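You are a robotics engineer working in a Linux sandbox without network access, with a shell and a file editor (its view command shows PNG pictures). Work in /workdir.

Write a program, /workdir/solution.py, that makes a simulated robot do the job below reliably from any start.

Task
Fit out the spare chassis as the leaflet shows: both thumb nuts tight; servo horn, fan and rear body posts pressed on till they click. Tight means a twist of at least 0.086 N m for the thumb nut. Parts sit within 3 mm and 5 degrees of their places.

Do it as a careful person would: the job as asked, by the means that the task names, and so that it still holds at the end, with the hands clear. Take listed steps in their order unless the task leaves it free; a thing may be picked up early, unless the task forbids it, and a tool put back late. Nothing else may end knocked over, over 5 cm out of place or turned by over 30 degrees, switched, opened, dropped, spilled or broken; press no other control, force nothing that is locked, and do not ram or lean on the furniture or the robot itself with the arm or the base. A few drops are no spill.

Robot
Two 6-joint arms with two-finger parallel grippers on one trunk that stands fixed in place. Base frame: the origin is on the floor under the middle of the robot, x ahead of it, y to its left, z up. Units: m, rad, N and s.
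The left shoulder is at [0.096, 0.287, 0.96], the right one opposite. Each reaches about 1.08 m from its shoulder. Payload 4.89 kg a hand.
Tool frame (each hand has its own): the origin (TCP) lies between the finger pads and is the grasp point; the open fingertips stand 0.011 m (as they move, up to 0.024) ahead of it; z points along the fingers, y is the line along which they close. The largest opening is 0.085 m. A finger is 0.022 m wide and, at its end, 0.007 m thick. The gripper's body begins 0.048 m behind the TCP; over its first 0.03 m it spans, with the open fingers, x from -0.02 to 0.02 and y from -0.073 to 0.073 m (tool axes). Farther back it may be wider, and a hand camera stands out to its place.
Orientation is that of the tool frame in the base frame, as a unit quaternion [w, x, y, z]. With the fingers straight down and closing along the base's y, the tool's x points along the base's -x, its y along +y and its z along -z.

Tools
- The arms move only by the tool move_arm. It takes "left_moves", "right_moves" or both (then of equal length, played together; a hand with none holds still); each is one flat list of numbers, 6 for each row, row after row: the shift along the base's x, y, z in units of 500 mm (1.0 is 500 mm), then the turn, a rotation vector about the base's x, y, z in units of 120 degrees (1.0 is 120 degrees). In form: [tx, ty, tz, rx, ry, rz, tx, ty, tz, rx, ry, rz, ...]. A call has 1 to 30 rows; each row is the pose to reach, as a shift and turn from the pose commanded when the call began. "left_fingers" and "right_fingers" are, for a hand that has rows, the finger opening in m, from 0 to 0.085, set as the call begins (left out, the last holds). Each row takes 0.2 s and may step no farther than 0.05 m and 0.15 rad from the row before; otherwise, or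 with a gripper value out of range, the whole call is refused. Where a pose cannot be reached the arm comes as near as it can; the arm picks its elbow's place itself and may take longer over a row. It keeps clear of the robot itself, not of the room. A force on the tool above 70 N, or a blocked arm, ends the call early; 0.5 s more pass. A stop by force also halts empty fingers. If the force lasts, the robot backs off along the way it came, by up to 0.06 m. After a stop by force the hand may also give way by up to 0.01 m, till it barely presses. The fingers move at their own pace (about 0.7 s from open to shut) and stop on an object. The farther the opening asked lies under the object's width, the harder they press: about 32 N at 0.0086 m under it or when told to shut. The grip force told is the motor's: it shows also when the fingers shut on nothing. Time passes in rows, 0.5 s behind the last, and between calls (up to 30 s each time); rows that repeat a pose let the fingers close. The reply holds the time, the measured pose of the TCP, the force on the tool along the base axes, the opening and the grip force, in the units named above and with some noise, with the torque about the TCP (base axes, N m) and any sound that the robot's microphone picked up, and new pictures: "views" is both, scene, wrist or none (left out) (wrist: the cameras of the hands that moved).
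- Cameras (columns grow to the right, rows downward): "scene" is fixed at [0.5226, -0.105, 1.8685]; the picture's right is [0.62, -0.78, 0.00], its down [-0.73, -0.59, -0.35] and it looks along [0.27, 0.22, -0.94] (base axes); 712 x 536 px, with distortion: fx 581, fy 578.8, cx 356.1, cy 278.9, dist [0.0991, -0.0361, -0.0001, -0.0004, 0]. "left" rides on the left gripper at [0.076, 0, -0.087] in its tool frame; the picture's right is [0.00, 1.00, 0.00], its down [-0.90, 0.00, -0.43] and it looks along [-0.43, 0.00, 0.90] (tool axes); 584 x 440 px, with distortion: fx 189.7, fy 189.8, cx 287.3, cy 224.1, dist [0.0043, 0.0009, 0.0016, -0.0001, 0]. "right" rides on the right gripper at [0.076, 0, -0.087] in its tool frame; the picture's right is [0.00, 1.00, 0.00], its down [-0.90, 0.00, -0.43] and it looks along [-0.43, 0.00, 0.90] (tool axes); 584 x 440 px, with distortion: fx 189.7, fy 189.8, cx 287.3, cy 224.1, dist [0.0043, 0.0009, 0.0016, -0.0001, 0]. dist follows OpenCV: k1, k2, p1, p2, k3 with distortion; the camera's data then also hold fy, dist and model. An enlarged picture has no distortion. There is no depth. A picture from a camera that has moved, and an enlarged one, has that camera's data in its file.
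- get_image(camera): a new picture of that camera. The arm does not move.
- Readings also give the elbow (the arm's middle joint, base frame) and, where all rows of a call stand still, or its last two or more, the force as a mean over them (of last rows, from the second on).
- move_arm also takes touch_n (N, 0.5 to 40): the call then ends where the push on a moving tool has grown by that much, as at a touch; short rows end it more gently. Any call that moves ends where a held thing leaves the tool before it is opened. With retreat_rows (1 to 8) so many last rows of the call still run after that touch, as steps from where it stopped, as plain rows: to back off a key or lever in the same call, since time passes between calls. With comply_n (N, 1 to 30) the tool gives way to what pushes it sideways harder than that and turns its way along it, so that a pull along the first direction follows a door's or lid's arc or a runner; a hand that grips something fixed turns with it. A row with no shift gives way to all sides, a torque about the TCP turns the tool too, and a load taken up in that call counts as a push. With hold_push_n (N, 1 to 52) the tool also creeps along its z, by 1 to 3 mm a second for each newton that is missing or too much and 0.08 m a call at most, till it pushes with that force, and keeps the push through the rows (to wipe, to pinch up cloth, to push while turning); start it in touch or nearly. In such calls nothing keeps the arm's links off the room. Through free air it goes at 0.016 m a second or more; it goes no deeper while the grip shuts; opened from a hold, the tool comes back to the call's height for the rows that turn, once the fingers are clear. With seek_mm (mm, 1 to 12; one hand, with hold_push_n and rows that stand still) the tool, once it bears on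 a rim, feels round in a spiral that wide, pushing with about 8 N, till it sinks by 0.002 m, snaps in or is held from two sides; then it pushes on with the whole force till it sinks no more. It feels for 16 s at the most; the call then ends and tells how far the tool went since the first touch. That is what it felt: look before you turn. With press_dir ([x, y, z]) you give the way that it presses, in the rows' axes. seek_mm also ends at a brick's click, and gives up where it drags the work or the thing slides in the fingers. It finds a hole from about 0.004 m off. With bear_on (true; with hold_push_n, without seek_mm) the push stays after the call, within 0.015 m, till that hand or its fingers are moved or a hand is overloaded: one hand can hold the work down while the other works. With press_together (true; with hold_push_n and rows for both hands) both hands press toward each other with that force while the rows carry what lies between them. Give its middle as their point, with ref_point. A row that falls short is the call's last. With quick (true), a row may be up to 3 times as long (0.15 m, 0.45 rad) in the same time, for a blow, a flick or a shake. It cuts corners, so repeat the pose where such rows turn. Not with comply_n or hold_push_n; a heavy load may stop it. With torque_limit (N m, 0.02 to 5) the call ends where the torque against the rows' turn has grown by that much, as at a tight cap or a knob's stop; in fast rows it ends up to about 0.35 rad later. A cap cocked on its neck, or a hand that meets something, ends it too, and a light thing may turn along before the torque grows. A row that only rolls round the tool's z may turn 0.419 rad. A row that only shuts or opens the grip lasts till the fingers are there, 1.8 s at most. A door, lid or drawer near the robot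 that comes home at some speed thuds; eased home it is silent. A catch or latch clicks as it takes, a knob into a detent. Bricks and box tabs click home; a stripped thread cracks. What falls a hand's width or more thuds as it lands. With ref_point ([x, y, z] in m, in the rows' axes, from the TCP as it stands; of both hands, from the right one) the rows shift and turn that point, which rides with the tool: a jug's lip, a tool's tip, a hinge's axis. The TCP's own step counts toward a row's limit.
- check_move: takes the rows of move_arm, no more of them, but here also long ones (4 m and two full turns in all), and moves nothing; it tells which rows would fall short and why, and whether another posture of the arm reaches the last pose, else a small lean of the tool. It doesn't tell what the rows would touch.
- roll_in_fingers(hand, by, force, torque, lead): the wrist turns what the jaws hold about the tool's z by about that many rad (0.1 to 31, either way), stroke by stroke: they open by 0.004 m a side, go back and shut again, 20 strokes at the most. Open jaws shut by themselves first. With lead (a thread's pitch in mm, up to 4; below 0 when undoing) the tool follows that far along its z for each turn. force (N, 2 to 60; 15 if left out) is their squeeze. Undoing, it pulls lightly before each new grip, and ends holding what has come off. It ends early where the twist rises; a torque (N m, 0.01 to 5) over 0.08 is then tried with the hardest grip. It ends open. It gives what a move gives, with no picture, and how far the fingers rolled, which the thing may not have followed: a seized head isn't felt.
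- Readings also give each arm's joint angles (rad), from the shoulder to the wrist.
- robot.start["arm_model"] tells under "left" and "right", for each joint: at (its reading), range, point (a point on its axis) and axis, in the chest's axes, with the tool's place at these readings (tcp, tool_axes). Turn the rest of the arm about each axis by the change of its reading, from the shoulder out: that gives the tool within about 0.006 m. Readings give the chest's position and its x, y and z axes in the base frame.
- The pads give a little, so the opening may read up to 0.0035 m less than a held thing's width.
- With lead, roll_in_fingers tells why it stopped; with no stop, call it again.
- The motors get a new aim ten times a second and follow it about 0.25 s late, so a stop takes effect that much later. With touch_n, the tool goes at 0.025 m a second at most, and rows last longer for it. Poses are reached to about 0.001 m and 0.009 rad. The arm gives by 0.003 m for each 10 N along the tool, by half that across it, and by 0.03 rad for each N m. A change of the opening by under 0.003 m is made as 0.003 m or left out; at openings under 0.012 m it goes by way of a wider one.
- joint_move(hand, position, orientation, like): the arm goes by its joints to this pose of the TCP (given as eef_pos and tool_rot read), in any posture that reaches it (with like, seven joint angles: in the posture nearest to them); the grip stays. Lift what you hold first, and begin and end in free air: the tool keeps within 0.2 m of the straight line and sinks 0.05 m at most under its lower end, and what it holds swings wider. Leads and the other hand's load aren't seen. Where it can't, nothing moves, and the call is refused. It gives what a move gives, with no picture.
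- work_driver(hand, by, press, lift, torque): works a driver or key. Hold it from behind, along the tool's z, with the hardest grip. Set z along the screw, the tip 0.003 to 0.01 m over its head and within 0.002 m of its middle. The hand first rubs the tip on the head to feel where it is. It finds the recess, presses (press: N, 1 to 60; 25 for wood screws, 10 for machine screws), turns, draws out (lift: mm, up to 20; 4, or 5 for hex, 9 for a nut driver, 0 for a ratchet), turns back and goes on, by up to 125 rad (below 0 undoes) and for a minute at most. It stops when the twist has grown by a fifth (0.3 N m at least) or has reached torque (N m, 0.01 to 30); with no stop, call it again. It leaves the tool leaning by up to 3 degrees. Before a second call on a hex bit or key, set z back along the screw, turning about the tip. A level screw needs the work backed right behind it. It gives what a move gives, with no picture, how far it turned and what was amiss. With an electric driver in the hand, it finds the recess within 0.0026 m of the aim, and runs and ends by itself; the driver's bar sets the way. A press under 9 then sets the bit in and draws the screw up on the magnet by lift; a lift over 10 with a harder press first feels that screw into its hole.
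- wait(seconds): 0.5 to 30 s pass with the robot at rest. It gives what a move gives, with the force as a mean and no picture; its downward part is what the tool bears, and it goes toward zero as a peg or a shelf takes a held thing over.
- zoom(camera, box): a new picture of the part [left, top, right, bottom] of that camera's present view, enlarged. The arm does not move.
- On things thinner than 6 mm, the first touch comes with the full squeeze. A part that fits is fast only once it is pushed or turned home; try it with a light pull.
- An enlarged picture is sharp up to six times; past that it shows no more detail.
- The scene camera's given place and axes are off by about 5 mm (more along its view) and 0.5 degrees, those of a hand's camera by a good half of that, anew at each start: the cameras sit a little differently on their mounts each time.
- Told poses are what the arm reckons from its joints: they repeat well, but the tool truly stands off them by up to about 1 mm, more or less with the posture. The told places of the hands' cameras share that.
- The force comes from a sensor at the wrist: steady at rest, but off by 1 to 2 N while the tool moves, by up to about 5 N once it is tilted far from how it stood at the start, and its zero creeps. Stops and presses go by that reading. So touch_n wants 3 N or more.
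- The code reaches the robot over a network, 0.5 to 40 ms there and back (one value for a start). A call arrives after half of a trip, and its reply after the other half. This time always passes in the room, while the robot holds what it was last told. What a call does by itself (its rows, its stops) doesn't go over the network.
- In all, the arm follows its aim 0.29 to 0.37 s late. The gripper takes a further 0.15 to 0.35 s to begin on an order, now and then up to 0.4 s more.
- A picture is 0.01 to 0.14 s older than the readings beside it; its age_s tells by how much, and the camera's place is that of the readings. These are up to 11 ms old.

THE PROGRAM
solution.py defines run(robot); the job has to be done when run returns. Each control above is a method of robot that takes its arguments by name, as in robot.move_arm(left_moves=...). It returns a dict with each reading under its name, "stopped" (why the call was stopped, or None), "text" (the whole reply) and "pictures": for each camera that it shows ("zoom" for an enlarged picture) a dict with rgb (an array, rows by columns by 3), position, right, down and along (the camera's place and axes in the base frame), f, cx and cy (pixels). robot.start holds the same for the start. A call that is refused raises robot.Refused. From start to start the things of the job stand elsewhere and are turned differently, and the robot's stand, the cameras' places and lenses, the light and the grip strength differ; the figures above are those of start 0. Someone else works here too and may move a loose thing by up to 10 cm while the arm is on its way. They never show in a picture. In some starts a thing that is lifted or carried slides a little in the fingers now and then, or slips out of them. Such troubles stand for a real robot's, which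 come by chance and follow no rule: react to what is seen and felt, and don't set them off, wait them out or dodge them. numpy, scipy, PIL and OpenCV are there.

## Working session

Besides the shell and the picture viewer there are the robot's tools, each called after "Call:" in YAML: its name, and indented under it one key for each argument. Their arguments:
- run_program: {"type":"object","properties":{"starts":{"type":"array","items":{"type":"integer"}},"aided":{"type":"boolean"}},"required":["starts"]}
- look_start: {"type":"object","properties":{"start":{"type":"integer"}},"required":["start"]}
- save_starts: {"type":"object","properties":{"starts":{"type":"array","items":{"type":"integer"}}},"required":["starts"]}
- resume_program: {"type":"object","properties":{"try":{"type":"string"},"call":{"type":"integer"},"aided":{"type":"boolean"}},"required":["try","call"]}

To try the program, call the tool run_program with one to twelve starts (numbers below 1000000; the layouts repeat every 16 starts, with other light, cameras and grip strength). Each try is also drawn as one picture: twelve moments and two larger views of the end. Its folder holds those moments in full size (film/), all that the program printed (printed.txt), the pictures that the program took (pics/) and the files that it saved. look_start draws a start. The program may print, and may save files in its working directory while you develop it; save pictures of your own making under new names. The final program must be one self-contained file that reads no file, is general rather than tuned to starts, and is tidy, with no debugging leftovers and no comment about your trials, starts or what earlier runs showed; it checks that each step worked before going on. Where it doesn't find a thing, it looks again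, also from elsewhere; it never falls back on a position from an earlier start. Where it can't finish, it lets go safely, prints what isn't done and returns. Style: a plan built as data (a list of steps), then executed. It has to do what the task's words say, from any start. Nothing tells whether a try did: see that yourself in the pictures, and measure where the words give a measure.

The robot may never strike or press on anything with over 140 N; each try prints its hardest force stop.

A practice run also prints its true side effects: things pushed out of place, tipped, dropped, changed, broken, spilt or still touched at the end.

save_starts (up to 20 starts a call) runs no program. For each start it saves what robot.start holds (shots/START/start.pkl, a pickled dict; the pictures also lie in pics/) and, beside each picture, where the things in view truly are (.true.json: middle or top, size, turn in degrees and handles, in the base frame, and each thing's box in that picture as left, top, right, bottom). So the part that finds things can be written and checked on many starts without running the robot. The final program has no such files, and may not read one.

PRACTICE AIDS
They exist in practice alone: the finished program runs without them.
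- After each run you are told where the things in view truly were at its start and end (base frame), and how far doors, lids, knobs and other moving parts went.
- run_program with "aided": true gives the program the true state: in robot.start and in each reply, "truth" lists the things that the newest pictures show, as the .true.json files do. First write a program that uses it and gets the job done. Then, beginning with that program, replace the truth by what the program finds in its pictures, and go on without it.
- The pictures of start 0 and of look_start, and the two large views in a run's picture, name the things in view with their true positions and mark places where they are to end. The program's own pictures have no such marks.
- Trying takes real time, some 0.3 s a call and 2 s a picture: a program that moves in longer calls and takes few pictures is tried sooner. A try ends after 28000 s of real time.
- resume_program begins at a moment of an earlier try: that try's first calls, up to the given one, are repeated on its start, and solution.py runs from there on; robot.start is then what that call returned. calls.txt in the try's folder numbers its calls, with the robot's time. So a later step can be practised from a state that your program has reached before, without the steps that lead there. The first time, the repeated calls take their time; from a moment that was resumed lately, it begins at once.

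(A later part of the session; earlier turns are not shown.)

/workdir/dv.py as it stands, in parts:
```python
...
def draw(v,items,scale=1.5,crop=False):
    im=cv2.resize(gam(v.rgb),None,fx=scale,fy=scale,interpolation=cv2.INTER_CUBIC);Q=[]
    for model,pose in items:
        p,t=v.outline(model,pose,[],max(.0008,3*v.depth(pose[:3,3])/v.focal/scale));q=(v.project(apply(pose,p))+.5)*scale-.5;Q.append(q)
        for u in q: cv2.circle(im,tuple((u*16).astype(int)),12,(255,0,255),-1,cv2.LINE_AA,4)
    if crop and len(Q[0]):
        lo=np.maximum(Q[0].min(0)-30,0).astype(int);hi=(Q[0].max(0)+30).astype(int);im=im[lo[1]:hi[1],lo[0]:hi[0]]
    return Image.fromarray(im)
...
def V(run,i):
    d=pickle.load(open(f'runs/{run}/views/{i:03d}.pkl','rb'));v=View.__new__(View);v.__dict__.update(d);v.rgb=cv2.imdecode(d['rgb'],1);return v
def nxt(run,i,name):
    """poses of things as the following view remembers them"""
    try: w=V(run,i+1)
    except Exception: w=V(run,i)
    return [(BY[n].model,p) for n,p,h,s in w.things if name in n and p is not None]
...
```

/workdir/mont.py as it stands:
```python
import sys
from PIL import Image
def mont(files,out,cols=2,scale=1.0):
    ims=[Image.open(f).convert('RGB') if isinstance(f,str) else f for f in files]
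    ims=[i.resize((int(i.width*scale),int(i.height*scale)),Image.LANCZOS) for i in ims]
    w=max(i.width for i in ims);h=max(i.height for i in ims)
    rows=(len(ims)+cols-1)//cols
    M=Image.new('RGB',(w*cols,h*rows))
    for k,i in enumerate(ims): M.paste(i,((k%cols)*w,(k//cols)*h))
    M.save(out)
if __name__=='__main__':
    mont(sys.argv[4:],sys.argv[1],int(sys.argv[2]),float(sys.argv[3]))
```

Call:
run_program:
  starts: [0,1,2,3,6,9]
  aided: true

```text
start 0: the program ran to its end; ended at 2419 s after 1419 calls; force stops 0; side effects: none; picture: runs/041_start0/film.png
truly, at the start (base frame, m): spare chassis middle [0.712, 0.206, 0.776], turned -76.0 degrees; saddle pack middle [0.904, -0.254, 0.751], turned 92.0 degrees; saddle pack middle [0.834, -0.181, 0.751], turned 89.0 degrees; battery strap middle [0.767, -0.035, 0.762], turned -1.0 degrees; steering servo middle [0.819, 0.563, 0.76], turned -142.0 degrees; radio receiver middle [0.899, 0.199, 0.748], turned -107.0 degrees; speed control middle [0.984, 0.419, 0.75], turned 82.0 degrees; foam bumper middle [1.033, 0.528, 0.751], turned -138.0 degrees; bumper plate middle [0.711, 0.556, 0.746], turned -98.0 degrees; thumb nut middle [0.754, -0.07, 0.76], turned -90.0 degrees; body post middle [0.842, -0.07, 0.779], turned -90.0 degrees; thumb nut middle [0.798, -0.07, 0.76], turned -90.0 degrees; body post middle [0.886, -0.07, 0.779], turned -90.0 degrees; servo horn middle [0.745, 0.46, 0.761], turned -90.0 degrees; cooling fan middle [0.896, -0.137, 0.746], turned 62.0 degrees
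truly, at the end (base frame, m): spare chassis middle [0.71, 0.205, 0.776], turned -75.0 degrees; saddle pack middle [0.66, 0.212, 0.754], turned -75.0 degrees; saddle pack middle [0.679, 0.143, 0.754], turned 105.0 degrees; battery strap middle [0.669, 0.178, 0.772], turned -75.0 degrees; steering servo middle [0.741, 0.265, 0.763], turned -75.0 degrees; radio receiver middle [0.754, 0.216, 0.751], turned -75.0 degrees; speed control middle [0.767, 0.169, 0.753], turned -75.0 degrees; foam bumper middle [0.668, 0.362, 0.754], turned -75.0 degrees; bumper plate middle [0.67, 0.358, 0.771], turned -165.0 degrees; thumb nut middle [0.754, -0.07, 0.76], turned -90.0 degrees; body post middle [0.729, 0.03, 0.805], turned -85.0 degrees; thumb nut middle [0.648, 0.256, 0.774], turned 36.0 degrees; body post middle [0.781, 0.044, 0.805], turned 46.0 degrees; servo horn middle [0.73, 0.273, 0.785], turned -76.0 degrees; cooling fan middle [0.767, 0.169, 0.767], turned 15.0 degrees
failed [] real 3618 cpu 563 robot 2419 calls 1419

start 1: the program ran to its end; ended at 3198 s after 1476 calls; force stops 0; side effects: none; picture: runs/041_start1/film.png
truly, at the start (base frame, m): spare chassis middle [0.736, 0.267, 0.776], turned 104.0 degrees; saddle pack middle [0.949, 0.092, 0.751], turned 32.0 degrees; saddle pack middle [0.797, -0.157, 0.751], turned -15.0 degrees; battery strap middle [0.662, -0.054, 0.749], turned 44.0 degrees; steering servo middle [0.676, 0.579, 0.76], turned -140.0 degrees; radio receiver middle [0.958, 0.484, 0.748], turned -137.0 degrees; speed control middle [0.914, 0.327, 0.75], turned 127.0 degrees; foam bumper middle [0.856, 0.633, 0.751], turned -79.0 degrees; bumper plate middle [0.971, 0.541, 0.746], turned -172.0 degrees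; thumb nut middle [0.756, -0.001, 0.751], turned -88.0 degrees; body post middle [0.842, -0.02, 0.779], turned -90.0 degrees; thumb nut middle [0.806, -0.001, 0.751], turned -72.0 degrees; body post middle [0.886, -0.02, 0.779], turned -90.0 degrees; servo horn middle [0.745, 0.51, 0.761], turned -90.0 degrees; cooling fan middle [0.969, 0.219, 0.746], turned -171.0 degrees
truly, at the end (base frame, m): spare chassis middle [0.735, 0.266, 0.776], turned 103.0 degrees; saddle pack middle [0.786, 0.257, 0.754], turned 103.0 degrees; saddle pack middle [0.768, 0.328, 0.754], turned 103.0 degrees; battery strap middle [0.777, 0.292, 0.773], turned -77.0 degrees; steering servo middle [0.703, 0.208, 0.763], turned 103.0 degrees; radio receiver middle [0.691, 0.257, 0.751], turned 103.0 degrees; speed control middle [0.68, 0.304, 0.753], turned 104.0 degrees; foam bumper middle [0.772, 0.107, 0.754], turned 103.0 degrees; bumper plate middle [0.771, 0.112, 0.771], turned -167.0 degrees; thumb nut middle [0.761, -0.004, 0.751], turned -88.0 degrees; body post middle [0.842, -0.02, 0.779], turned -90.0 degrees; thumb nut middle [0.795, 0.213, 0.774], turned 106.0 degrees; body post middle [0.756, 0.221, 0.748], turned -164.0 degrees; servo horn middle [0.731, 0.37, 0.748], turned -139.0 degrees; cooling fan middle [0.68, 0.304, 0.767], turned -166.0 degrees
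failed [1, 12, 13] real 4715 cpu 1208 robot 3198 calls 1476

start 2: the program ran to its end; ended at 3380 s after 1458 calls; force stops 0; side effects: none; picture: runs/041_start2/film.png
truly, at the start (base frame, m): spare chassis middle [0.705, 0.163, 0.776], turned 90.0 degrees; saddle pack middle [0.766, -0.258, 0.751], turned 101.0 degrees; saddle pack middle [0.876, 0.071, 0.751], turned -90.0 degrees; battery strap middle [0.82, -0.081, 0.762], turned 0.0 degrees; steering servo middle [0.65, 0.502, 0.76], turned -133.0 degrees; radio receiver middle [0.948, -0.014, 0.748], turned 29.0 degrees; speed control middle [0.971, -0.081, 0.75], turned -8.0 degrees; foam bumper middle [0.86, 0.564, 0.751], turned -37.0 degrees; bumper plate middle [0.921, 0.347, 0.746], turned -66.0 degrees; thumb nut middle [0.767, -0.129, 0.751], turned -89.0 degrees; body post middle [0.842, -0.12, 0.779], turned -90.0 degrees; thumb nut middle [0.798, -0.12, 0.76], turned -90.0 degrees; body post middle [0.886, -0.12, 0.779], turned -90.0 degrees; servo horn middle [0.745, 0.41, 0.761], turned -90.0 degrees; cooling fan middle [0.974, -0.265, 0.746], turned -174.0 degrees
truly, at the end (base frame, m): spare chassis middle [0.705, 0.164, 0.776], turned 91.0 degrees; saddle pack middle [0.751, 0.216, 0.754], turned -89.0 degrees; saddle pack middle [0.751, 0.145, 0.754], turned -89.0 degrees; battery strap middle [0.752, 0.18, 0.772], turned -90.0 degrees; steering servo middle [0.664, 0.119, 0.765], turned -83.0 degrees; radio receiver middle [0.66, 0.164, 0.751], turned 91.0 degrees; speed control middle [0.828, -0.033, 0.75], turned -178.0 degrees; foam bumper middle [0.706, 0.001, 0.754], turned 91.0 degrees; bumper plate middle [0.707, 0.005, 0.771], turned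 1.0 degrees; thumb nut middle [0.752, 0.099, 0.774], turned 132.0 degrees; body post middle [0.73, 0.338, 0.805], turned 13.0 degrees; thumb nut middle [0.798, -0.12, 0.76], turned -90.0 degrees; body post middle [0.676, 0.337, 0.805], turned -58.0 degrees; servo horn middle [0.745, 0.41, 0.761], turned -90.0 degrees; cooling fan middle [0.974, -0.265, 0.746], turned -174.0 degrees
failed [0, 1, 2, 4] real 5276 cpu 1593 robot 3380 calls 1458

start 3: the program ran to its end; ended at 2259 s after 1268 calls; force stops 0; side effects: none; picture: runs/041_start3/film.png
truly, at the start (base frame, m): spare chassis middle [0.824, 0.277, 0.776], turned -91.0 degrees; saddle pack middle [0.658, -0.106, 0.751], turned 100.0 degrees; saddle pack middle [0.643, 0.031, 0.751], turned 168.0 degrees; battery strap middle [0.909, 0.055, 0.746], turned -179.0 degrees; steering servo middle [0.634, 0.523, 0.76], turned -124.0 degrees; radio receiver middle [0.966, 0.361, 0.748], turned 7.0 degrees; speed control middle [0.659, 0.158, 0.75], turned -149.0 degrees; foam bumper middle [1.014, 0.527, 0.751], turned -174.0 degrees; bumper plate middle [0.794, 0.682, 0.746], turned 132.0 degrees; thumb nut middle [0.754, -0.02, 0.76], turned -90.0 degrees; body post middle [0.842, -0.02, 0.779], turned -90.0 degrees; thumb nut middle [0.839, 0.011, 0.751], turned -87.0 degrees; body post middle [0.886, -0.02, 0.779], turned -90.0 degrees; servo horn middle [0.745, 0.51, 0.761], turned -90.0 degrees; cooling fan middle [0.984, -0.035, 0.746], turned 136.0 degrees
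truly, at the end (base frame, m): spare chassis middle [0.82, 0.278, 0.776], turned -90.0 degrees; saddle pack middle [0.774, 0.299, 0.754], turned -90.0 degrees; saddle pack middle [0.773, 0.227, 0.754], turned 90.0 degrees; battery strap middle [0.773, 0.263, 0.773], turned 90.0 degrees; steering servo middle [0.865, 0.328, 0.763], turned -91.0 degrees; radio receiver middle [0.865, 0.277, 0.751], turned -90.0 degrees; speed control middle [0.865, 0.229, 0.753], turned 90.0 degrees; foam bumper middle [0.821, 0.441, 0.754], turned -90.0 degrees; bumper plate middle [0.82, 0.436, 0.771], turned -180.0 degrees; thumb nut middle [0.754, -0.02, 0.76], turned -90.0 degrees; body post middle [0.792, 0.104, 0.805], turned -48.0 degrees; thumb nut middle [0.774, 0.343, 0.774], turned 76.0 degrees; body post middle [0.846, 0.104, 0.805], turned -40.0 degrees; servo horn middle [0.911, 0.481, 0.745], turned -32.0 degrees; cooling fan middle [0.865, 0.229, 0.767], turned 0.0 degrees
failed [1] real 3546 cpu 563 robot 2259 calls 1268

start 6: the program ran to its end; ended at 2487 s after 1381 calls; force stops 0; side effects: none; picture: runs/041_start6/film.png
truly, at the start (base frame, m): spare chassis middle [0.665, 0.255, 0.776], turned -81.0 degrees; saddle pack middle [0.891, -0.097, 0.751], turned 157.0 degrees; saddle pack middle [0.659, -0.052, 0.751], turned -43.0 degrees; battery strap middle [0.96, -0.196, 0.746], turned -154.0 degrees; steering servo middle [0.975, 0.479, 0.76], turned -141.0 degrees; radio receiver middle [0.855, 0.343, 0.748], turned 80.0 degrees; speed control middle [0.888, 0.283, 0.75], turned -118.0 degrees; foam bumper middle [0.939, 0.694, 0.751], turned -23.0 degrees; bumper plate middle [0.941, 0.395, 0.746], turned 159.0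 degrees; thumb nut middle [0.754, -0.02, 0.76], turned -90.0 degrees; body post middle [0.842, -0.02, 0.779], turned -90.0 degrees; thumb nut middle [0.787, 0.012, 0.751], turned -92.0 degrees; body post middle [0.886, -0.02, 0.779], turned -90.0 degrees; servo horn middle [0.745, 0.51, 0.761], turned -90.0 degrees; cooling fan middle [1.024, -0.001, 0.746], turned -99.0 degrees
truly, at the end (base frame, m): spare chassis middle [0.664, 0.255, 0.776], turned -81.0 degrees; saddle pack middle [0.626, 0.196, 0.754], turned -81.0 degrees; saddle pack middle [0.615, 0.267, 0.754], turned -81.0 degrees; battery strap middle [0.62, 0.232, 0.773], turned 99.0 degrees; steering servo middle [0.701, 0.311, 0.763], turned -81.0 degrees; radio receiver middle [0.709, 0.261, 0.751], turned -81.0 degrees; speed control middle [0.717, 0.213, 0.753], turned 99.0 degrees; foam bumper middle [0.638, 0.416, 0.754], turned -80.0 degrees; bumper plate middle [0.639, 0.41, 0.771], turned -171.0 degrees; thumb nut middle [0.754, -0.02, 0.76], turned -90.0 degrees; body post middle [0.666, 0.079, 0.805], turned -137.0 degrees; thumb nut middle [0.608, 0.311, 0.774], turned -118.0 degrees; body post middle [0.719, 0.088, 0.805], turned -19.0 degrees; servo horn middle [0.676, 0.323, 0.749], turned 103.0 degrees; cooling fan middle [0.717, 0.213, 0.767], turned -80.0 degrees
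failed [1] real 3844 cpu 624 robot 2487 calls 1379

start 9: the program ran to its end; ended at 3010 s after 1402 calls; force stops 0; side effects: none; picture: runs/041_start9/film.png
truly, at the start (base frame, m): spare chassis middle [0.811, 0.178, 0.776], turned -92.0 degrees; saddle pack middle [0.82, -0.293, 0.751], turned -58.0 degrees; saddle pack middle [1.046, -0.15, 0.751], turned -47.0 degrees; battery strap middle [0.791, -0.04, 0.748], turned 167.0 degrees; steering servo middle [0.675, 0.503, 0.76], turned 62.0 degrees; radio receiver middle [0.968, 0.159, 0.748], turned -95.0 degrees; speed control middle [0.954, 0.261, 0.75], turned 154.0 degrees; foam bumper middle [0.971, 0.496, 0.751], turned -95.0 degrees; bumper plate middle [0.951, 0.368, 0.746], turned -108.0 degrees; thumb nut middle [0.754, -0.12, 0.76], turned -90.0 degrees; body post middle [0.842, -0.12, 0.779], turned -90.0 degrees; thumb nut middle [0.798, -0.12, 0.76], turned -90.0 degrees; body post middle [0.886, -0.12, 0.779], turned -90.0 degrees; servo horn middle [0.745, 0.41, 0.761], turned -90.0 degrees; cooling fan middle [0.961, 0.027, 0.746], turned 134.0 degrees
truly, at the end (base frame, m): spare chassis middle [0.812, 0.178, 0.776], turned -92.0 degrees; saddle pack middle [0.766, 0.199, 0.754], turned -92.0 degrees; saddle pack middle [0.764, 0.126, 0.754], turned -92.0 degrees; battery strap middle [0.75, 0.016, 0.77], turned -166.0 degrees; steering servo middle [0.858, 0.227, 0.763], turned -92.0 degrees; radio receiver middle [0.856, 0.176, 0.751], turned 89.0 degrees; speed control middle [0.855, 0.128, 0.753], turned 88.0 degrees; foam bumper middle [0.816, 0.34, 0.754], turned -92.0 degrees; bumper plate middle [0.816, 0.336, 0.771], turned 178.0 degrees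; thumb nut middle [0.754, -0.12, 0.76], turned -90.0 degrees; body post middle [0.78, 0.005, 0.805], turned -97.0 degrees; thumb nut middle [0.798, -0.12, 0.76], turned -90.0 degrees; body post middle [0.834, 0.003, 0.805], turned -79.0 degrees; servo horn middle [0.834, 0.251, 0.749], turned 109.0 degrees; cooling fan middle [0.855, 0.128, 0.767], turned 88.0 degrees
failed [1, 7, 8] real 4604 cpu 1233 robot 3010 calls 1402
```

```bash
cd /workdir; for s in 0 1 2 3 6 9; do echo "== $s"; grep -E "^(PRINT|RESULT .*FAIL)" runs/041_start$s/log.txt | cut -c1-150 | sed 's/PRINT At the //' | grep -v "slipped in the fingers" | uniq -c; done
```

```text
== 0
      1 fan: the fan does not click.
      1 battery side body post: there is no way to take the body post.
      1 battery side body post: the right arm did not arrive (stopped in row 5 (right hand): the held thing left the tool; the commanded pose is 
      1 PRINT failed [] real 3618 cpu 563 robot 2419 calls 1419
== 1
      4 servo horn: there is no way to take the servo horn.
      1 RESULT servo horn FAIL 186s
      1 foam bumper: the foam bumper is not in the fingers as it was.
      1 motor side body post: the body post is no longer where it was.
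      2 motor side body post: there is no way to take the body post.
      1 motor side body post: the body post is no longer where it was.
      1 RESULT motor side body post FAIL 297s
      1 battery side body post: there is no way to take the body post.
      1 battery side body post: the fingers did not close on the body post.
      1 battery side body post: there is no way to take the body post.
      1 battery side body post: the body post is no longer where it was.
      1 battery side body post: there is no way to take the body post.
      1 RESULT battery side body post FAIL 245s
      1 PRINT failed [1, 12, 13] real 4715 cpu 1208 robot 3198 calls 1476
== 2
      4 steering servo: there is no way to take the steering servo.
      1 RESULT steering servo FAIL 945s
      2 speed control: the speed control was not found.
      1 speed control: the speed control is no longer where it was.
      1 speed control: the speed control was not found.
      1 RESULT speed control FAIL 288s
      1 receiver: the receiver is no longer where it was.
      1 rear battery pack: the fingers met something on the way to the battery pack.
      1 foam bumper: the foam bumper is not in the fingers as it was.
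      1 PRINT failed [0, 1, 2, 4] real 5276 cpu 1593 robot 3380 calls 1458
== 3
      2 servo horn: the fingers did not close on the servo horn.
      1 servo horn: there is no way to take the servo horn.
      1 servo horn: the left arm did not arrive (stopped in row 9 (left hand): the held thing left the tool; the commanded pose is now the measur
      1 RESULT servo horn FAIL 65s
      1 receiver: the left arm did not arrive (stopped in row 18 (left hand): the held thing left the tool; the commanded pose is now the measure
      1 fan: the fan does not click.
      1 front battery pack: the battery pack is no longer where it was.
      1 PRINT failed [1] real 3546 cpu 563 robot 2259 calls 1268
== 6
      1 steering servo: the robot refused a call (row 1 steps farther than a row can; nothing moved).
      4 servo horn: there is no way to take the servo horn.
      1 RESULT servo horn FAIL 52s
      1 speed control: the speed control is no longer where it was.
      1 fan: the fan does not click.
      1 front battery pack: the robot refused a call (row 1 steps farther than a row can; nothing moved).
      1 battery strap: there is no way to take the battery strap.
      1 battery strap: the fingers did not close on the battery strap.
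      1 foam bumper: the foam bumper is not in the fingers as it was.
      1 PRINT failed [1] real 3844 cpu 624 robot 2487 calls 1379
== 9
      4 servo horn: there is no way to take the servo horn.
      1 RESULT servo horn FAIL 190s
      4 battery strap: there is no way to take the battery strap.
      1 RESULT battery strap FAIL 568s
      1 foam bumper: the foam bumper is not in the fingers as it was.
      1 PRINT failed [1, 7, 8] real 4604 cpu 1233 robot 3010 calls 1402
```

```bash
cd /workdir && for s in 1 3 6 9; do echo "== $s"; awk '/carry_out  servo horn/{f=1} /RESULT servo horn/{f=0} f' runs/041_start$s/log.txt | awk '/DROP/{f=1} f' | grep -E "^(DROP|= locate|= route|PRINT|  view|> pick|> set_down|= place_aside)" | cut -c1-170 | head -$([ $s = 3 ] && echo 50 || echo 9); done
```

```text
== 1
DROP servo horn [723.  375.3 847.9] T135.3 y153.5
PRINT At the servo horn: the servo horn slipped in the fingers.
  view 42 zoom 5.2
  view 43 zoom 5.7
= locate servo horn  [640.5 169.8 765. ] T89.9 y-150.0  True -> -0.0344 [667.9 234.6 774.4] T114.3 y-65.9 [8s]
  view 44 zoom 1.8
  view 45 zoom 1.6
  view 46 zoom 6.0
  view 47 zoom 5.9
== 3
DROP servo horn [769.8 484.1 826.1] T0.0 y-89.5
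PRINT At the servo horn: the servo horn slipped in the fingers.
  view 51 zoom 5.3
  view 52 zoom 5.5
= locate servo horn  [867.5 335.4 779.2] T0.2 y-90.4  True -> 0.124 [857.4 329.5 775.4] T108.2 y90.6 [9s]
  view 53 zoom 2.0
  view 54 zoom 1.9
  view 55 zoom 5.3
  view 56 zoom 6.0
= locate servo horn  [782.5 462.5 756.1] T148.5 y-56.2  True -> 0.87 [783.4 462.5 751.5] T159.4 y-60.2 
= route   servo horn servo horn -> left c4.5 lean 44/40 w15/20/23 False [4s]
> pick  servo horn left c4.5 lean 44/40 w15/20/23
  view 57 zoom 5.9
  view 58 zoom 3.2
PRINT At the servo horn: the fingers did not close on the servo horn.
  view 59 zoom 6.0
  view 60 zoom 5.4
= locate servo horn  [783.6 462.6 751.5] T159.4 y-60.4  True -> 0.719 [789.6 466.6 752.1] T164.6 y-59.2 [5s]
= route   servo horn servo horn -> left c6.2 lean 53/33 w15/20/23 False 
> pick  servo horn left c6.2 lean 53/33 w15/20/23
  view 61 zoom 6.0
  view 62 zoom 3.2
PRINT At the servo horn: the fingers did not close on the servo horn.
  view 63 zoom 6.0
  view 64 zoom 5.3
= locate servo horn  [789.9 466.2 752.1] T164.6 y-58.4  True -> 0.776 [795.6 468.4 749.8] T180.0 y-68.5 [5s]
= route   servo horn servo horn -> None False [4s]
  view 65 zoom 1.7
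  view 66 zoom 1.7
  view 67 zoom 1.7
= route   servo horn servo horn -> None False [3s]
  view 68 zoom 1.7
  view 69 zoom 1.7
  view 70 zoom 1.7
= route   servo horn servo horn -> None False [5s]
PRINT At the servo horn: there is no way to take the servo horn.
  view 71 zoom 5.3
  view 72 zoom 6.0
= locate servo horn  [795.6 468.4 749.8] T180.0 y-68.5  True -> 0.811 [795.3 468.4 750.8] T179.6 y-68.8 [8s]
= route   servo horn servo horn -> left c6.7 lean 45/47 w15/27/23 False 
> pick  servo horn left c6.7 lean 45/47 w15/27/23
  view 73 zoom 6.0
  view 74 zoom 3.2
> set_down  left servo horn [920. 450. 765.] T90.0 y0.0 0.023
PRINT At the servo horn: the left arm did not arrive (stopped in row 9 (left hand): the held thing left the tool; the commanded pose is now the measured one).
== 6
DROP servo horn [701.3 321.1 826.8] T0.1 y-81.5
PRINT At the servo horn: the servo horn slipped in the fingers.
  view 32 zoom 5.6
  view 33 zoom 5.0
= locate servo horn  [701.3 321.1 779.8] T0.1 y-81.5  True -> 0.817 [675.8 313.6 750.5] T91.2 y95.4 [7s]
= route   servo horn servo horn -> None False [2s]
  view 34 zoom 1.7
  view 35 zoom 1.7
  view 36 zoom 1.6
== 9
DROP servo horn [845.3 260.3 826.5] T0.5 y-91.4
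PRINT At the servo horn: the servo horn slipped in the fingers.
  view 52 zoom 5.5
  view 53 zoom 5.1
= locate servo horn  [860.  236.4 779.7] T0.5 y-91.8  True -> 0.708 [845.  252.4 742.6] T10.3 y-72.7 [7s]
= route   servo horn servo horn -> None False 
  view 54 zoom 1.7
  view 55 zoom 1.7
  view 56 zoom 1.7
```

```bash
cd /workdir && export OMP_NUM_THREADS=1 && cat > t36.py <<'E'
from dv import *
ims=[]
for s,ids in ((1,(46,47)),(3,(55,58)),(3,(62,71)),(3,(73,74)),(6,(32,33)),(9,(52,53))):
    for i in ids:
        run='041_start%d'%s;v=V(run,i)
        ims.append(draw(v,nxt(run,ids[1],'servo horn') if s!=3 else nxt(run,i+(i in(55,71)),'servo horn'),1))
mont(ims,'/tmp/m.png',4,.75)
E
python3 t36.py; awk '/carry_out  servo horn/{f=1} /RESULT servo horn/{f=0} f' runs/041_start3/log.txt | tail -22 | cut -c1-250
```

```text
= inspect  servo horn [867.5 335.  779.1] T0.1 y-91.1 -> 0.811 [9s]
> choose_route  servo horn servo horn
= route   servo horn servo horn -> left c6.7 lean 45/47 w15/27/23 False 
= choose_route  servo horn servo horn -> left c6.7 lean 45/47 w15/27/23 False 
> pick  servo horn left c6.7 lean 45/47 w15/27/23
  #266 538s move 10 finge=0.027 -> [784.5 466.5 820.9] L45 F[ 0.3 -1.8  0.1] Mz0.19 w26.8 g0  
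  view 73 zoom 6.0
  fit pick servo horn share 0.85 d[-0.75  0.27 -0.07] r[-0.02  0.06 -0.09] -> [794.6 468.6 750.7] T179.5 y-68.9
  #269 540s move 1 -> [783.6 467.1 805.6] L45 F[ 0.2 -1.5  0.3] Mz0.15 w26.8 g0  
  #270 542s move 8 touch=4 -> [783.2 467.4 769.9] L45 F[ 0.3 -1.3  0.1] Mz0.15 w26.8 g0  
  #271 543s move 2 finge=0.0 -> [783.3 467.4 769.9] L44 F[ 0.4 -1.4  0.8] Mz0.15 w14.1 g35  
  view 74 zoom 3.2
  fit learn_held servo horn share 0.72 d[ 0.27 -0.1   0.03] r[ 0.    0.04 -0.01] -> [794.1 468.4 750.6] T179.0 y-69.0
> lift  left 0.015
  #274 546s move 4 -> [782.9 466.9 785.2] L44 F[ 0.4 -1.7 -0.1] Mz0.17 w14.1 g35  
= lift  left 0.015 -> True 
> set_down  left servo horn [920. 450. 765.] T90.0 y0.0 0.023
  #275 548s move 19 -> [835.8 467.5 865.2] L35 F[ 0.4 -1.6  0.5] Mz0.11 w0.0 g28 stopped in row 9 (left hand): the held thing left the tool; the commanded pose is now the measured one 
! set_down the left arm did not arrive (stopped in row 9 (left hand): the held thing left the tool; the commanded pose is now the measured one)
! mount the left arm did not arrive (stopped in row 9 (left hand): the held thing left the tool; the commanded pose is now the measured one)
PRINT At the servo horn: the left arm did not arrive (stopped in row 9 (left hand): the held thing left the tool; the commanded pose is now the measured one).
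! carry_out the servo horn could not be fitted
```

View /tmp/m.png

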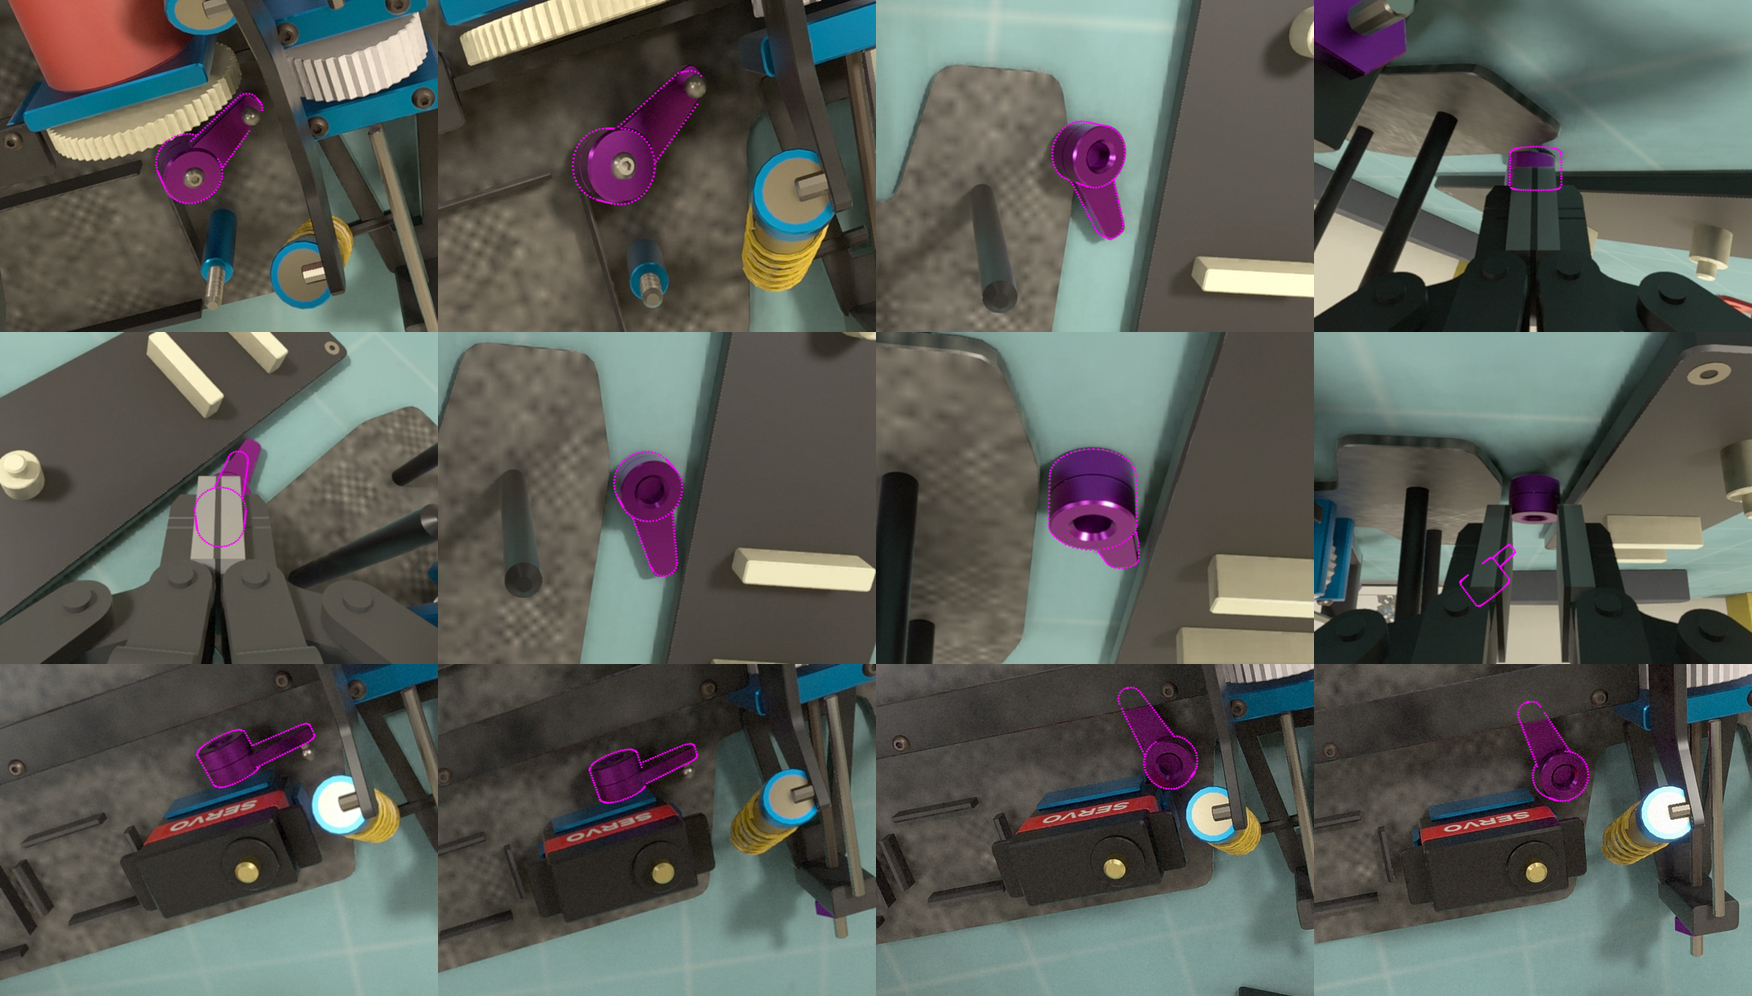

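```bash
cd /workdir && export OMP_NUM_THREADS=1 && f(){ awk "/carry_out  $2/{f=1} /RESULT $2/{f=0} f" runs/041_start$1/log.txt | awk '/DROP/{f=1} f' | grep -E "^(DROP|= locate|= route|PRINT|  view|> pick|> set_down|= place_aside|  matches|  fit pick)" | cut -c1-150 | awk '/^  view/{printf "v%s ",$2;next}{print}' | head -$3; echo; }; f 2 "steering servo" 6; f 2 "speed control" 26; f 9 "battery strap" 5; f 1 "motor side body post" 22; grep -B3 "refused" runs/041_start6/log.txt | head -5 | cut -c1-200
```

```text
DROP steering servo [656.7 249.8 825.3] T0.1 y138.5
PRINT At the steering servo: the steering servo slipped in the fingers.
v23 v24 = locate steering servo  [659.2 113.3 743.8] T0.2 y90.6  True -> 0.678 [684.8 120.9 765.1] T89.1 y-83.2 [9s]
v25 v26   matches steering servo  0.22 [673.7 118.8 747.5] T0.0 y-82.4 | 0.17 [682.  113.5 740. ] T0.0 y74.9 [3s]
  matches steering servo tumbled 0.42 [686.1 122.8 784.6] T139.4 y-80.1 | 0.16 [670.4 219.4 775.9] T154.8 y161.6 [28s]
v27 v28 = locate steering servo  [686.1 122.8 784.6] T139.4 y-80.1  True -> 0.669 [684.8 121.1 765.4] T90.3 y-82.7 [9s]

DROP speed control [889.3  -2.5 824.1] T4.0 y18.3
PRINT At the speed control: the speed control slipped in the fingers.
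v127 v128 = locate speed control  [660.2 211.8 743.8] T0.1 y90.4  True -> 0.486 [661.4 240.9 763.8] T91.8 y-88.8 [6s]
v129 v130   matches speed control  0.05 [741.7 225.  740. ] T0.0 y87.0 [1s]
  matches speed control tumbled 0.07 [653.7 131.9 761.2] T81.0 y-91.4 [8s]
v131 v132 v133   matches speed control   [2s]
  matches speed control tumbled 0.27 [707.5 102.1 770.6] T164.8 y177.3 | 0.14 [703.  192.8 768.8] T86.1 y173.9 [7s]
v134 v135 = locate speed control  [707.5 102.1 770.6] T164.8 y177.3  True -> 0.178 [697.  93. 768.] T133.2 y-108.9 [6s]
v136 v137   matches speed control  0.12 [670.4   9.6 740. ] T0.0 y21.1 | 0.06 [717.6 321.2 749. ] T0.0 y165.0 [1s]
  matches speed control tumbled 0.16 [730.3 272.2 768.1] T115.0 y-97.9 | 0.11 [670.    6.2 745.3] T22.1 y-165.0 [4s]
v138 v139 = locate speed control  [730.3 272.2 768.1] T115.0 y-97.9  True -> 0.326 [714.2 241.8 807.7] T46.3 y-8.8 [7s]
v140 v141   matches speed control   [1s]
  matches speed control tumbled 0.18 [713.6 265.1 762. ] T81.0 y90.3 | 0.17 [656.  132.7 762.5] T79.2 y64.9 [7s]
v142 v143 = locate speed control  [713.6 265.1 762. ] T81.0 y90.3  True -> 0.193 [732.2 233.6 750.3] T32.7 y0.5 [5s]
v144 v145 = locate speed control  [656.  132.7 762.5] T79.2 y64.9  True -> 0.189 [673.2 159.6 768.6] T137.4 y-93.6 [5s]
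v146 v147 = locate speed control  [659.3 157.  760.4] T86.4 y22.5  True -> 0.241 [650.8 169.  761.5] T101.1 y-88.7 [4s]
v148 v149 v150   matches speed control   [1s]
  matches speed control tumbled 0.14 [686.   60.8 833. ] T25.8 y-89.4 | 0.06 [670.9  17.6 795.5] T73.6 y174.9 [6s]
v151 v152 v153   matches speed control  0.06 [651.  204.5 743. ] T0.0 y5.6 | 0.05 [654. 205. 740.] T0.0 y0.0 [1s]
  matches speed control tumbled 0.18 [705.7 193.8 758.9] T77.8 y-87.0 | 0.08 [659.4 196.8 750.7] T33.2 y176.2 [4s]
v154 v155 = locate speed control  [705.7 193.8 758.9] T77.8 y-87.0  True -> 0.209 [735.5 215.8 745.5] T7.6 y-91.7 [4s]
PRINT At the speed control: the speed control was not found.
v156 v157 v158   matches speed control   [1s]
  matches speed control tumbled 0.26 [705.7 104.5 777.1] T162.2 y-12.7 | 0.14 [712.  188.8 768.9] T89.7 y173.9 [6s]
v159 v160 = locate speed control  [705.7 104.5 777.1] T162.2 y-12.7  True -> 0.262 [709.4 153.6 761.6] T46.3 y-0.7 [5s]
v161 v162   matches speed control  0.12 [671.6   9.9 740. ] T0.0 y21.1 | 0.05 [743.  202.8 740. ] T0.0 y90.0 [1s]

DROP battery strap [748.5  18.3 847.4] T162.2 y-152.1
PRINT At the battery strap: the battery strap slipped in the fingers.
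v219 v220 = locate battery strap  [680.1 130.1 752.4] T135.1 y-105.0  True -> 0.563 [716.6  99.2 876.8] T97.4 y168.0 [11s]
v221 v222   matches battery strap  0.56 [755.6   3.8 749. ] T0.0 y2.4 | 0.54 [755.7   4.3 749. ] T0.0 y4.3 [5s]
v223 v224 = locate battery strap  [755.6   3.8 749. ] T0.0 y2.4  True -> 0.753 [752.6  13.2 765.1] T29.7 y13.8 [10s]

DROP body post [784.3 191.8 837.9] T0.4 y-7.7
PRINT At the motor side body post: the body post slipped in the fingers.
v227 v228 = locate body post  [669.4 430.  794.6] T0.2 y13.2  True -> 0.236 [696.  418.2 761.5] T21.7 y4.5 [7s]
v229 v230   matches body post   [1s]
  matches body post tumbled  [18s]
v231 v232 v233   matches body post   [1s]
  matches body post tumbled  [14s]
v234 v235   matches body post   [1s]
  matches body post tumbled  [14s]
v236 v237   matches body post   [1s]
  matches body post tumbled  [24s]
v238 v239 v240   matches body post  0.62 [1141.1 -301.1  750. ] T0.0 y0.0 [1s]
v241 v242 = locate body post  [1141.1 -301.1  750. ] T0.0 y0.0  True -> 0.483 [1150.  -312.4  744.3] T77.7 y-157.6 [4s]
v243 v244 v245   matches body post  0.32 [1135.5 -309.9  754.8] T0.0 y-10.5 [1s]
  matches body post tumbled 0.72 [1093.5 -313.2  793.9] T72.5 y-159.8 [13s]
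v246 v247 = locate body post  [1093.5 -313.2  793.9] T72.5 y-159.8  True -> 0.531 [1097.5 -285.4  787. ] T87.6 y-1.7 [5s]
v248 v249 = locate body post  [1135.5 -309.9  754.8] T0.0 y-10.5  True -> 0.474 [1150.5 -313.5  743.8] T81.4 y13.4 [6s]
= route   body post motor side body post -> right c1.6 lean 50/9 w7/19/15 False [3s]
> pick  body post right c1.6 lean 50/9 w7/19/15
v250   fit pick body post share 0.39 d[1.36 1.47 0.04] r[ 0.08 -0.   -0.36] -> [1098.8 -283.9  787.1] T87.5 y-1.1
PRINT At the motor side body post: the body post is no longer where it was.
v251 v252 = locate body post  [1097.5 -285.4  787. ] T87.6 y-0.8  True -> 0.443 [1109.8 -283.1  775. ] T88.5 y6.2 [5s]

DROP steering servo [975.9 479.2 796.9] T0.1 y-140.7
  #71 124s move 2 finge=0.01 -> [973.2 477.2 836.8] L8 F[-0.2  0.1 -0.5] Mz-0.01 w9.9 g0  
  #72 125s move 2 finge=0.0 -> [973.3 477.2 836.8] L8 F[ 0.1  0.2 -0.4] Mz-0.01 w0.0 g25  
! line_up the robot refused a call (row 1 steps farther than a row can; nothing moved)
! put_in_place the robot refused a call (row 1 steps farther than a row can; nothing moved)
```

```bash
cd /workdir && export OMP_NUM_THREADS=1 && cat > t37.py <<'E'
from dv import *
ims=[]
for s,ids,n in ((2,(27,28),'servo'),(2,(131,149),None),(9,(223,224),'strap'),(1,(234,235),None),(1,(236,246),None)):
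    for i in ids:
        run='041_start%d'%s;v=V(run,i)
        ims.append(draw(v,[x for x in nxt(run,ids[1],n)][:1] if n else [],1))
ims+=[draw(V('041_start2',132),[],1),draw(V('041_start1',240),[],1)]
mont(ims,'/tmp/m.png',4,.75)
E
python3 t37.py;  awk "/carry_out  speed control/{f=1} /RESULT speed control/{f=0} f" runs/041_start2/log.txt | grep -E "^(= locate|PRINT|= route|  fit pick)" | sed -n '14,24p' | cut -c1-160
```

```text
= locate speed control  [710.2 258.  769. ] T78.1 y100.6  True -> 0.189 [728.  227.9 754.3] T36.1 y-9.7 [6s]
= locate speed control  [657.4 158.  761.6] T84.5 y25.7  True -> 0.279 [653.9 168.4 760. ] T88.1 y98.5 [6s]
= locate speed control  [687.3  58.4 833.2] T28.0 y174.6  True -> 0.206 [701.9 101.2 763.9] T162.2 y-107.2 [6s]
= locate speed control  [703.6 191.3 759.6] T77.4 y173.8  True -> 0.229 [728.9 215.9 755.2] T14.2 y179.3 [6s]
PRINT At the speed control: the speed control was not found.
= locate speed control  [710.6 214.4 798.7] T91.0 y159.3  True -> 0.269 [730.3 216.8 756.5] T16.2 y175.6 [5s]
= locate speed control  [709.3 192.5 775.5] T90.1 y165.1  True -> 0.226 [737.2 218.4 750.3] T0.0 y-179.5 [5s]
= locate speed control  [730.3 277.5 764.4] T111.3 y-105.3  True -> 0.599 [735.2 245.7 839.4] T32.7 y-89.5 [7s]
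= route   speed control speed control -> left c2.1 lean 33/0 w36/48/40 True 
  fit pick speed control share 0.07 d[ 0.8  -0.4   0.01] r[ 0.    0.   -0.02] -> [736.  245.3 839.4] T32.7 y-89.5
PRINT At the speed control: the speed control is no longer where it was.
```

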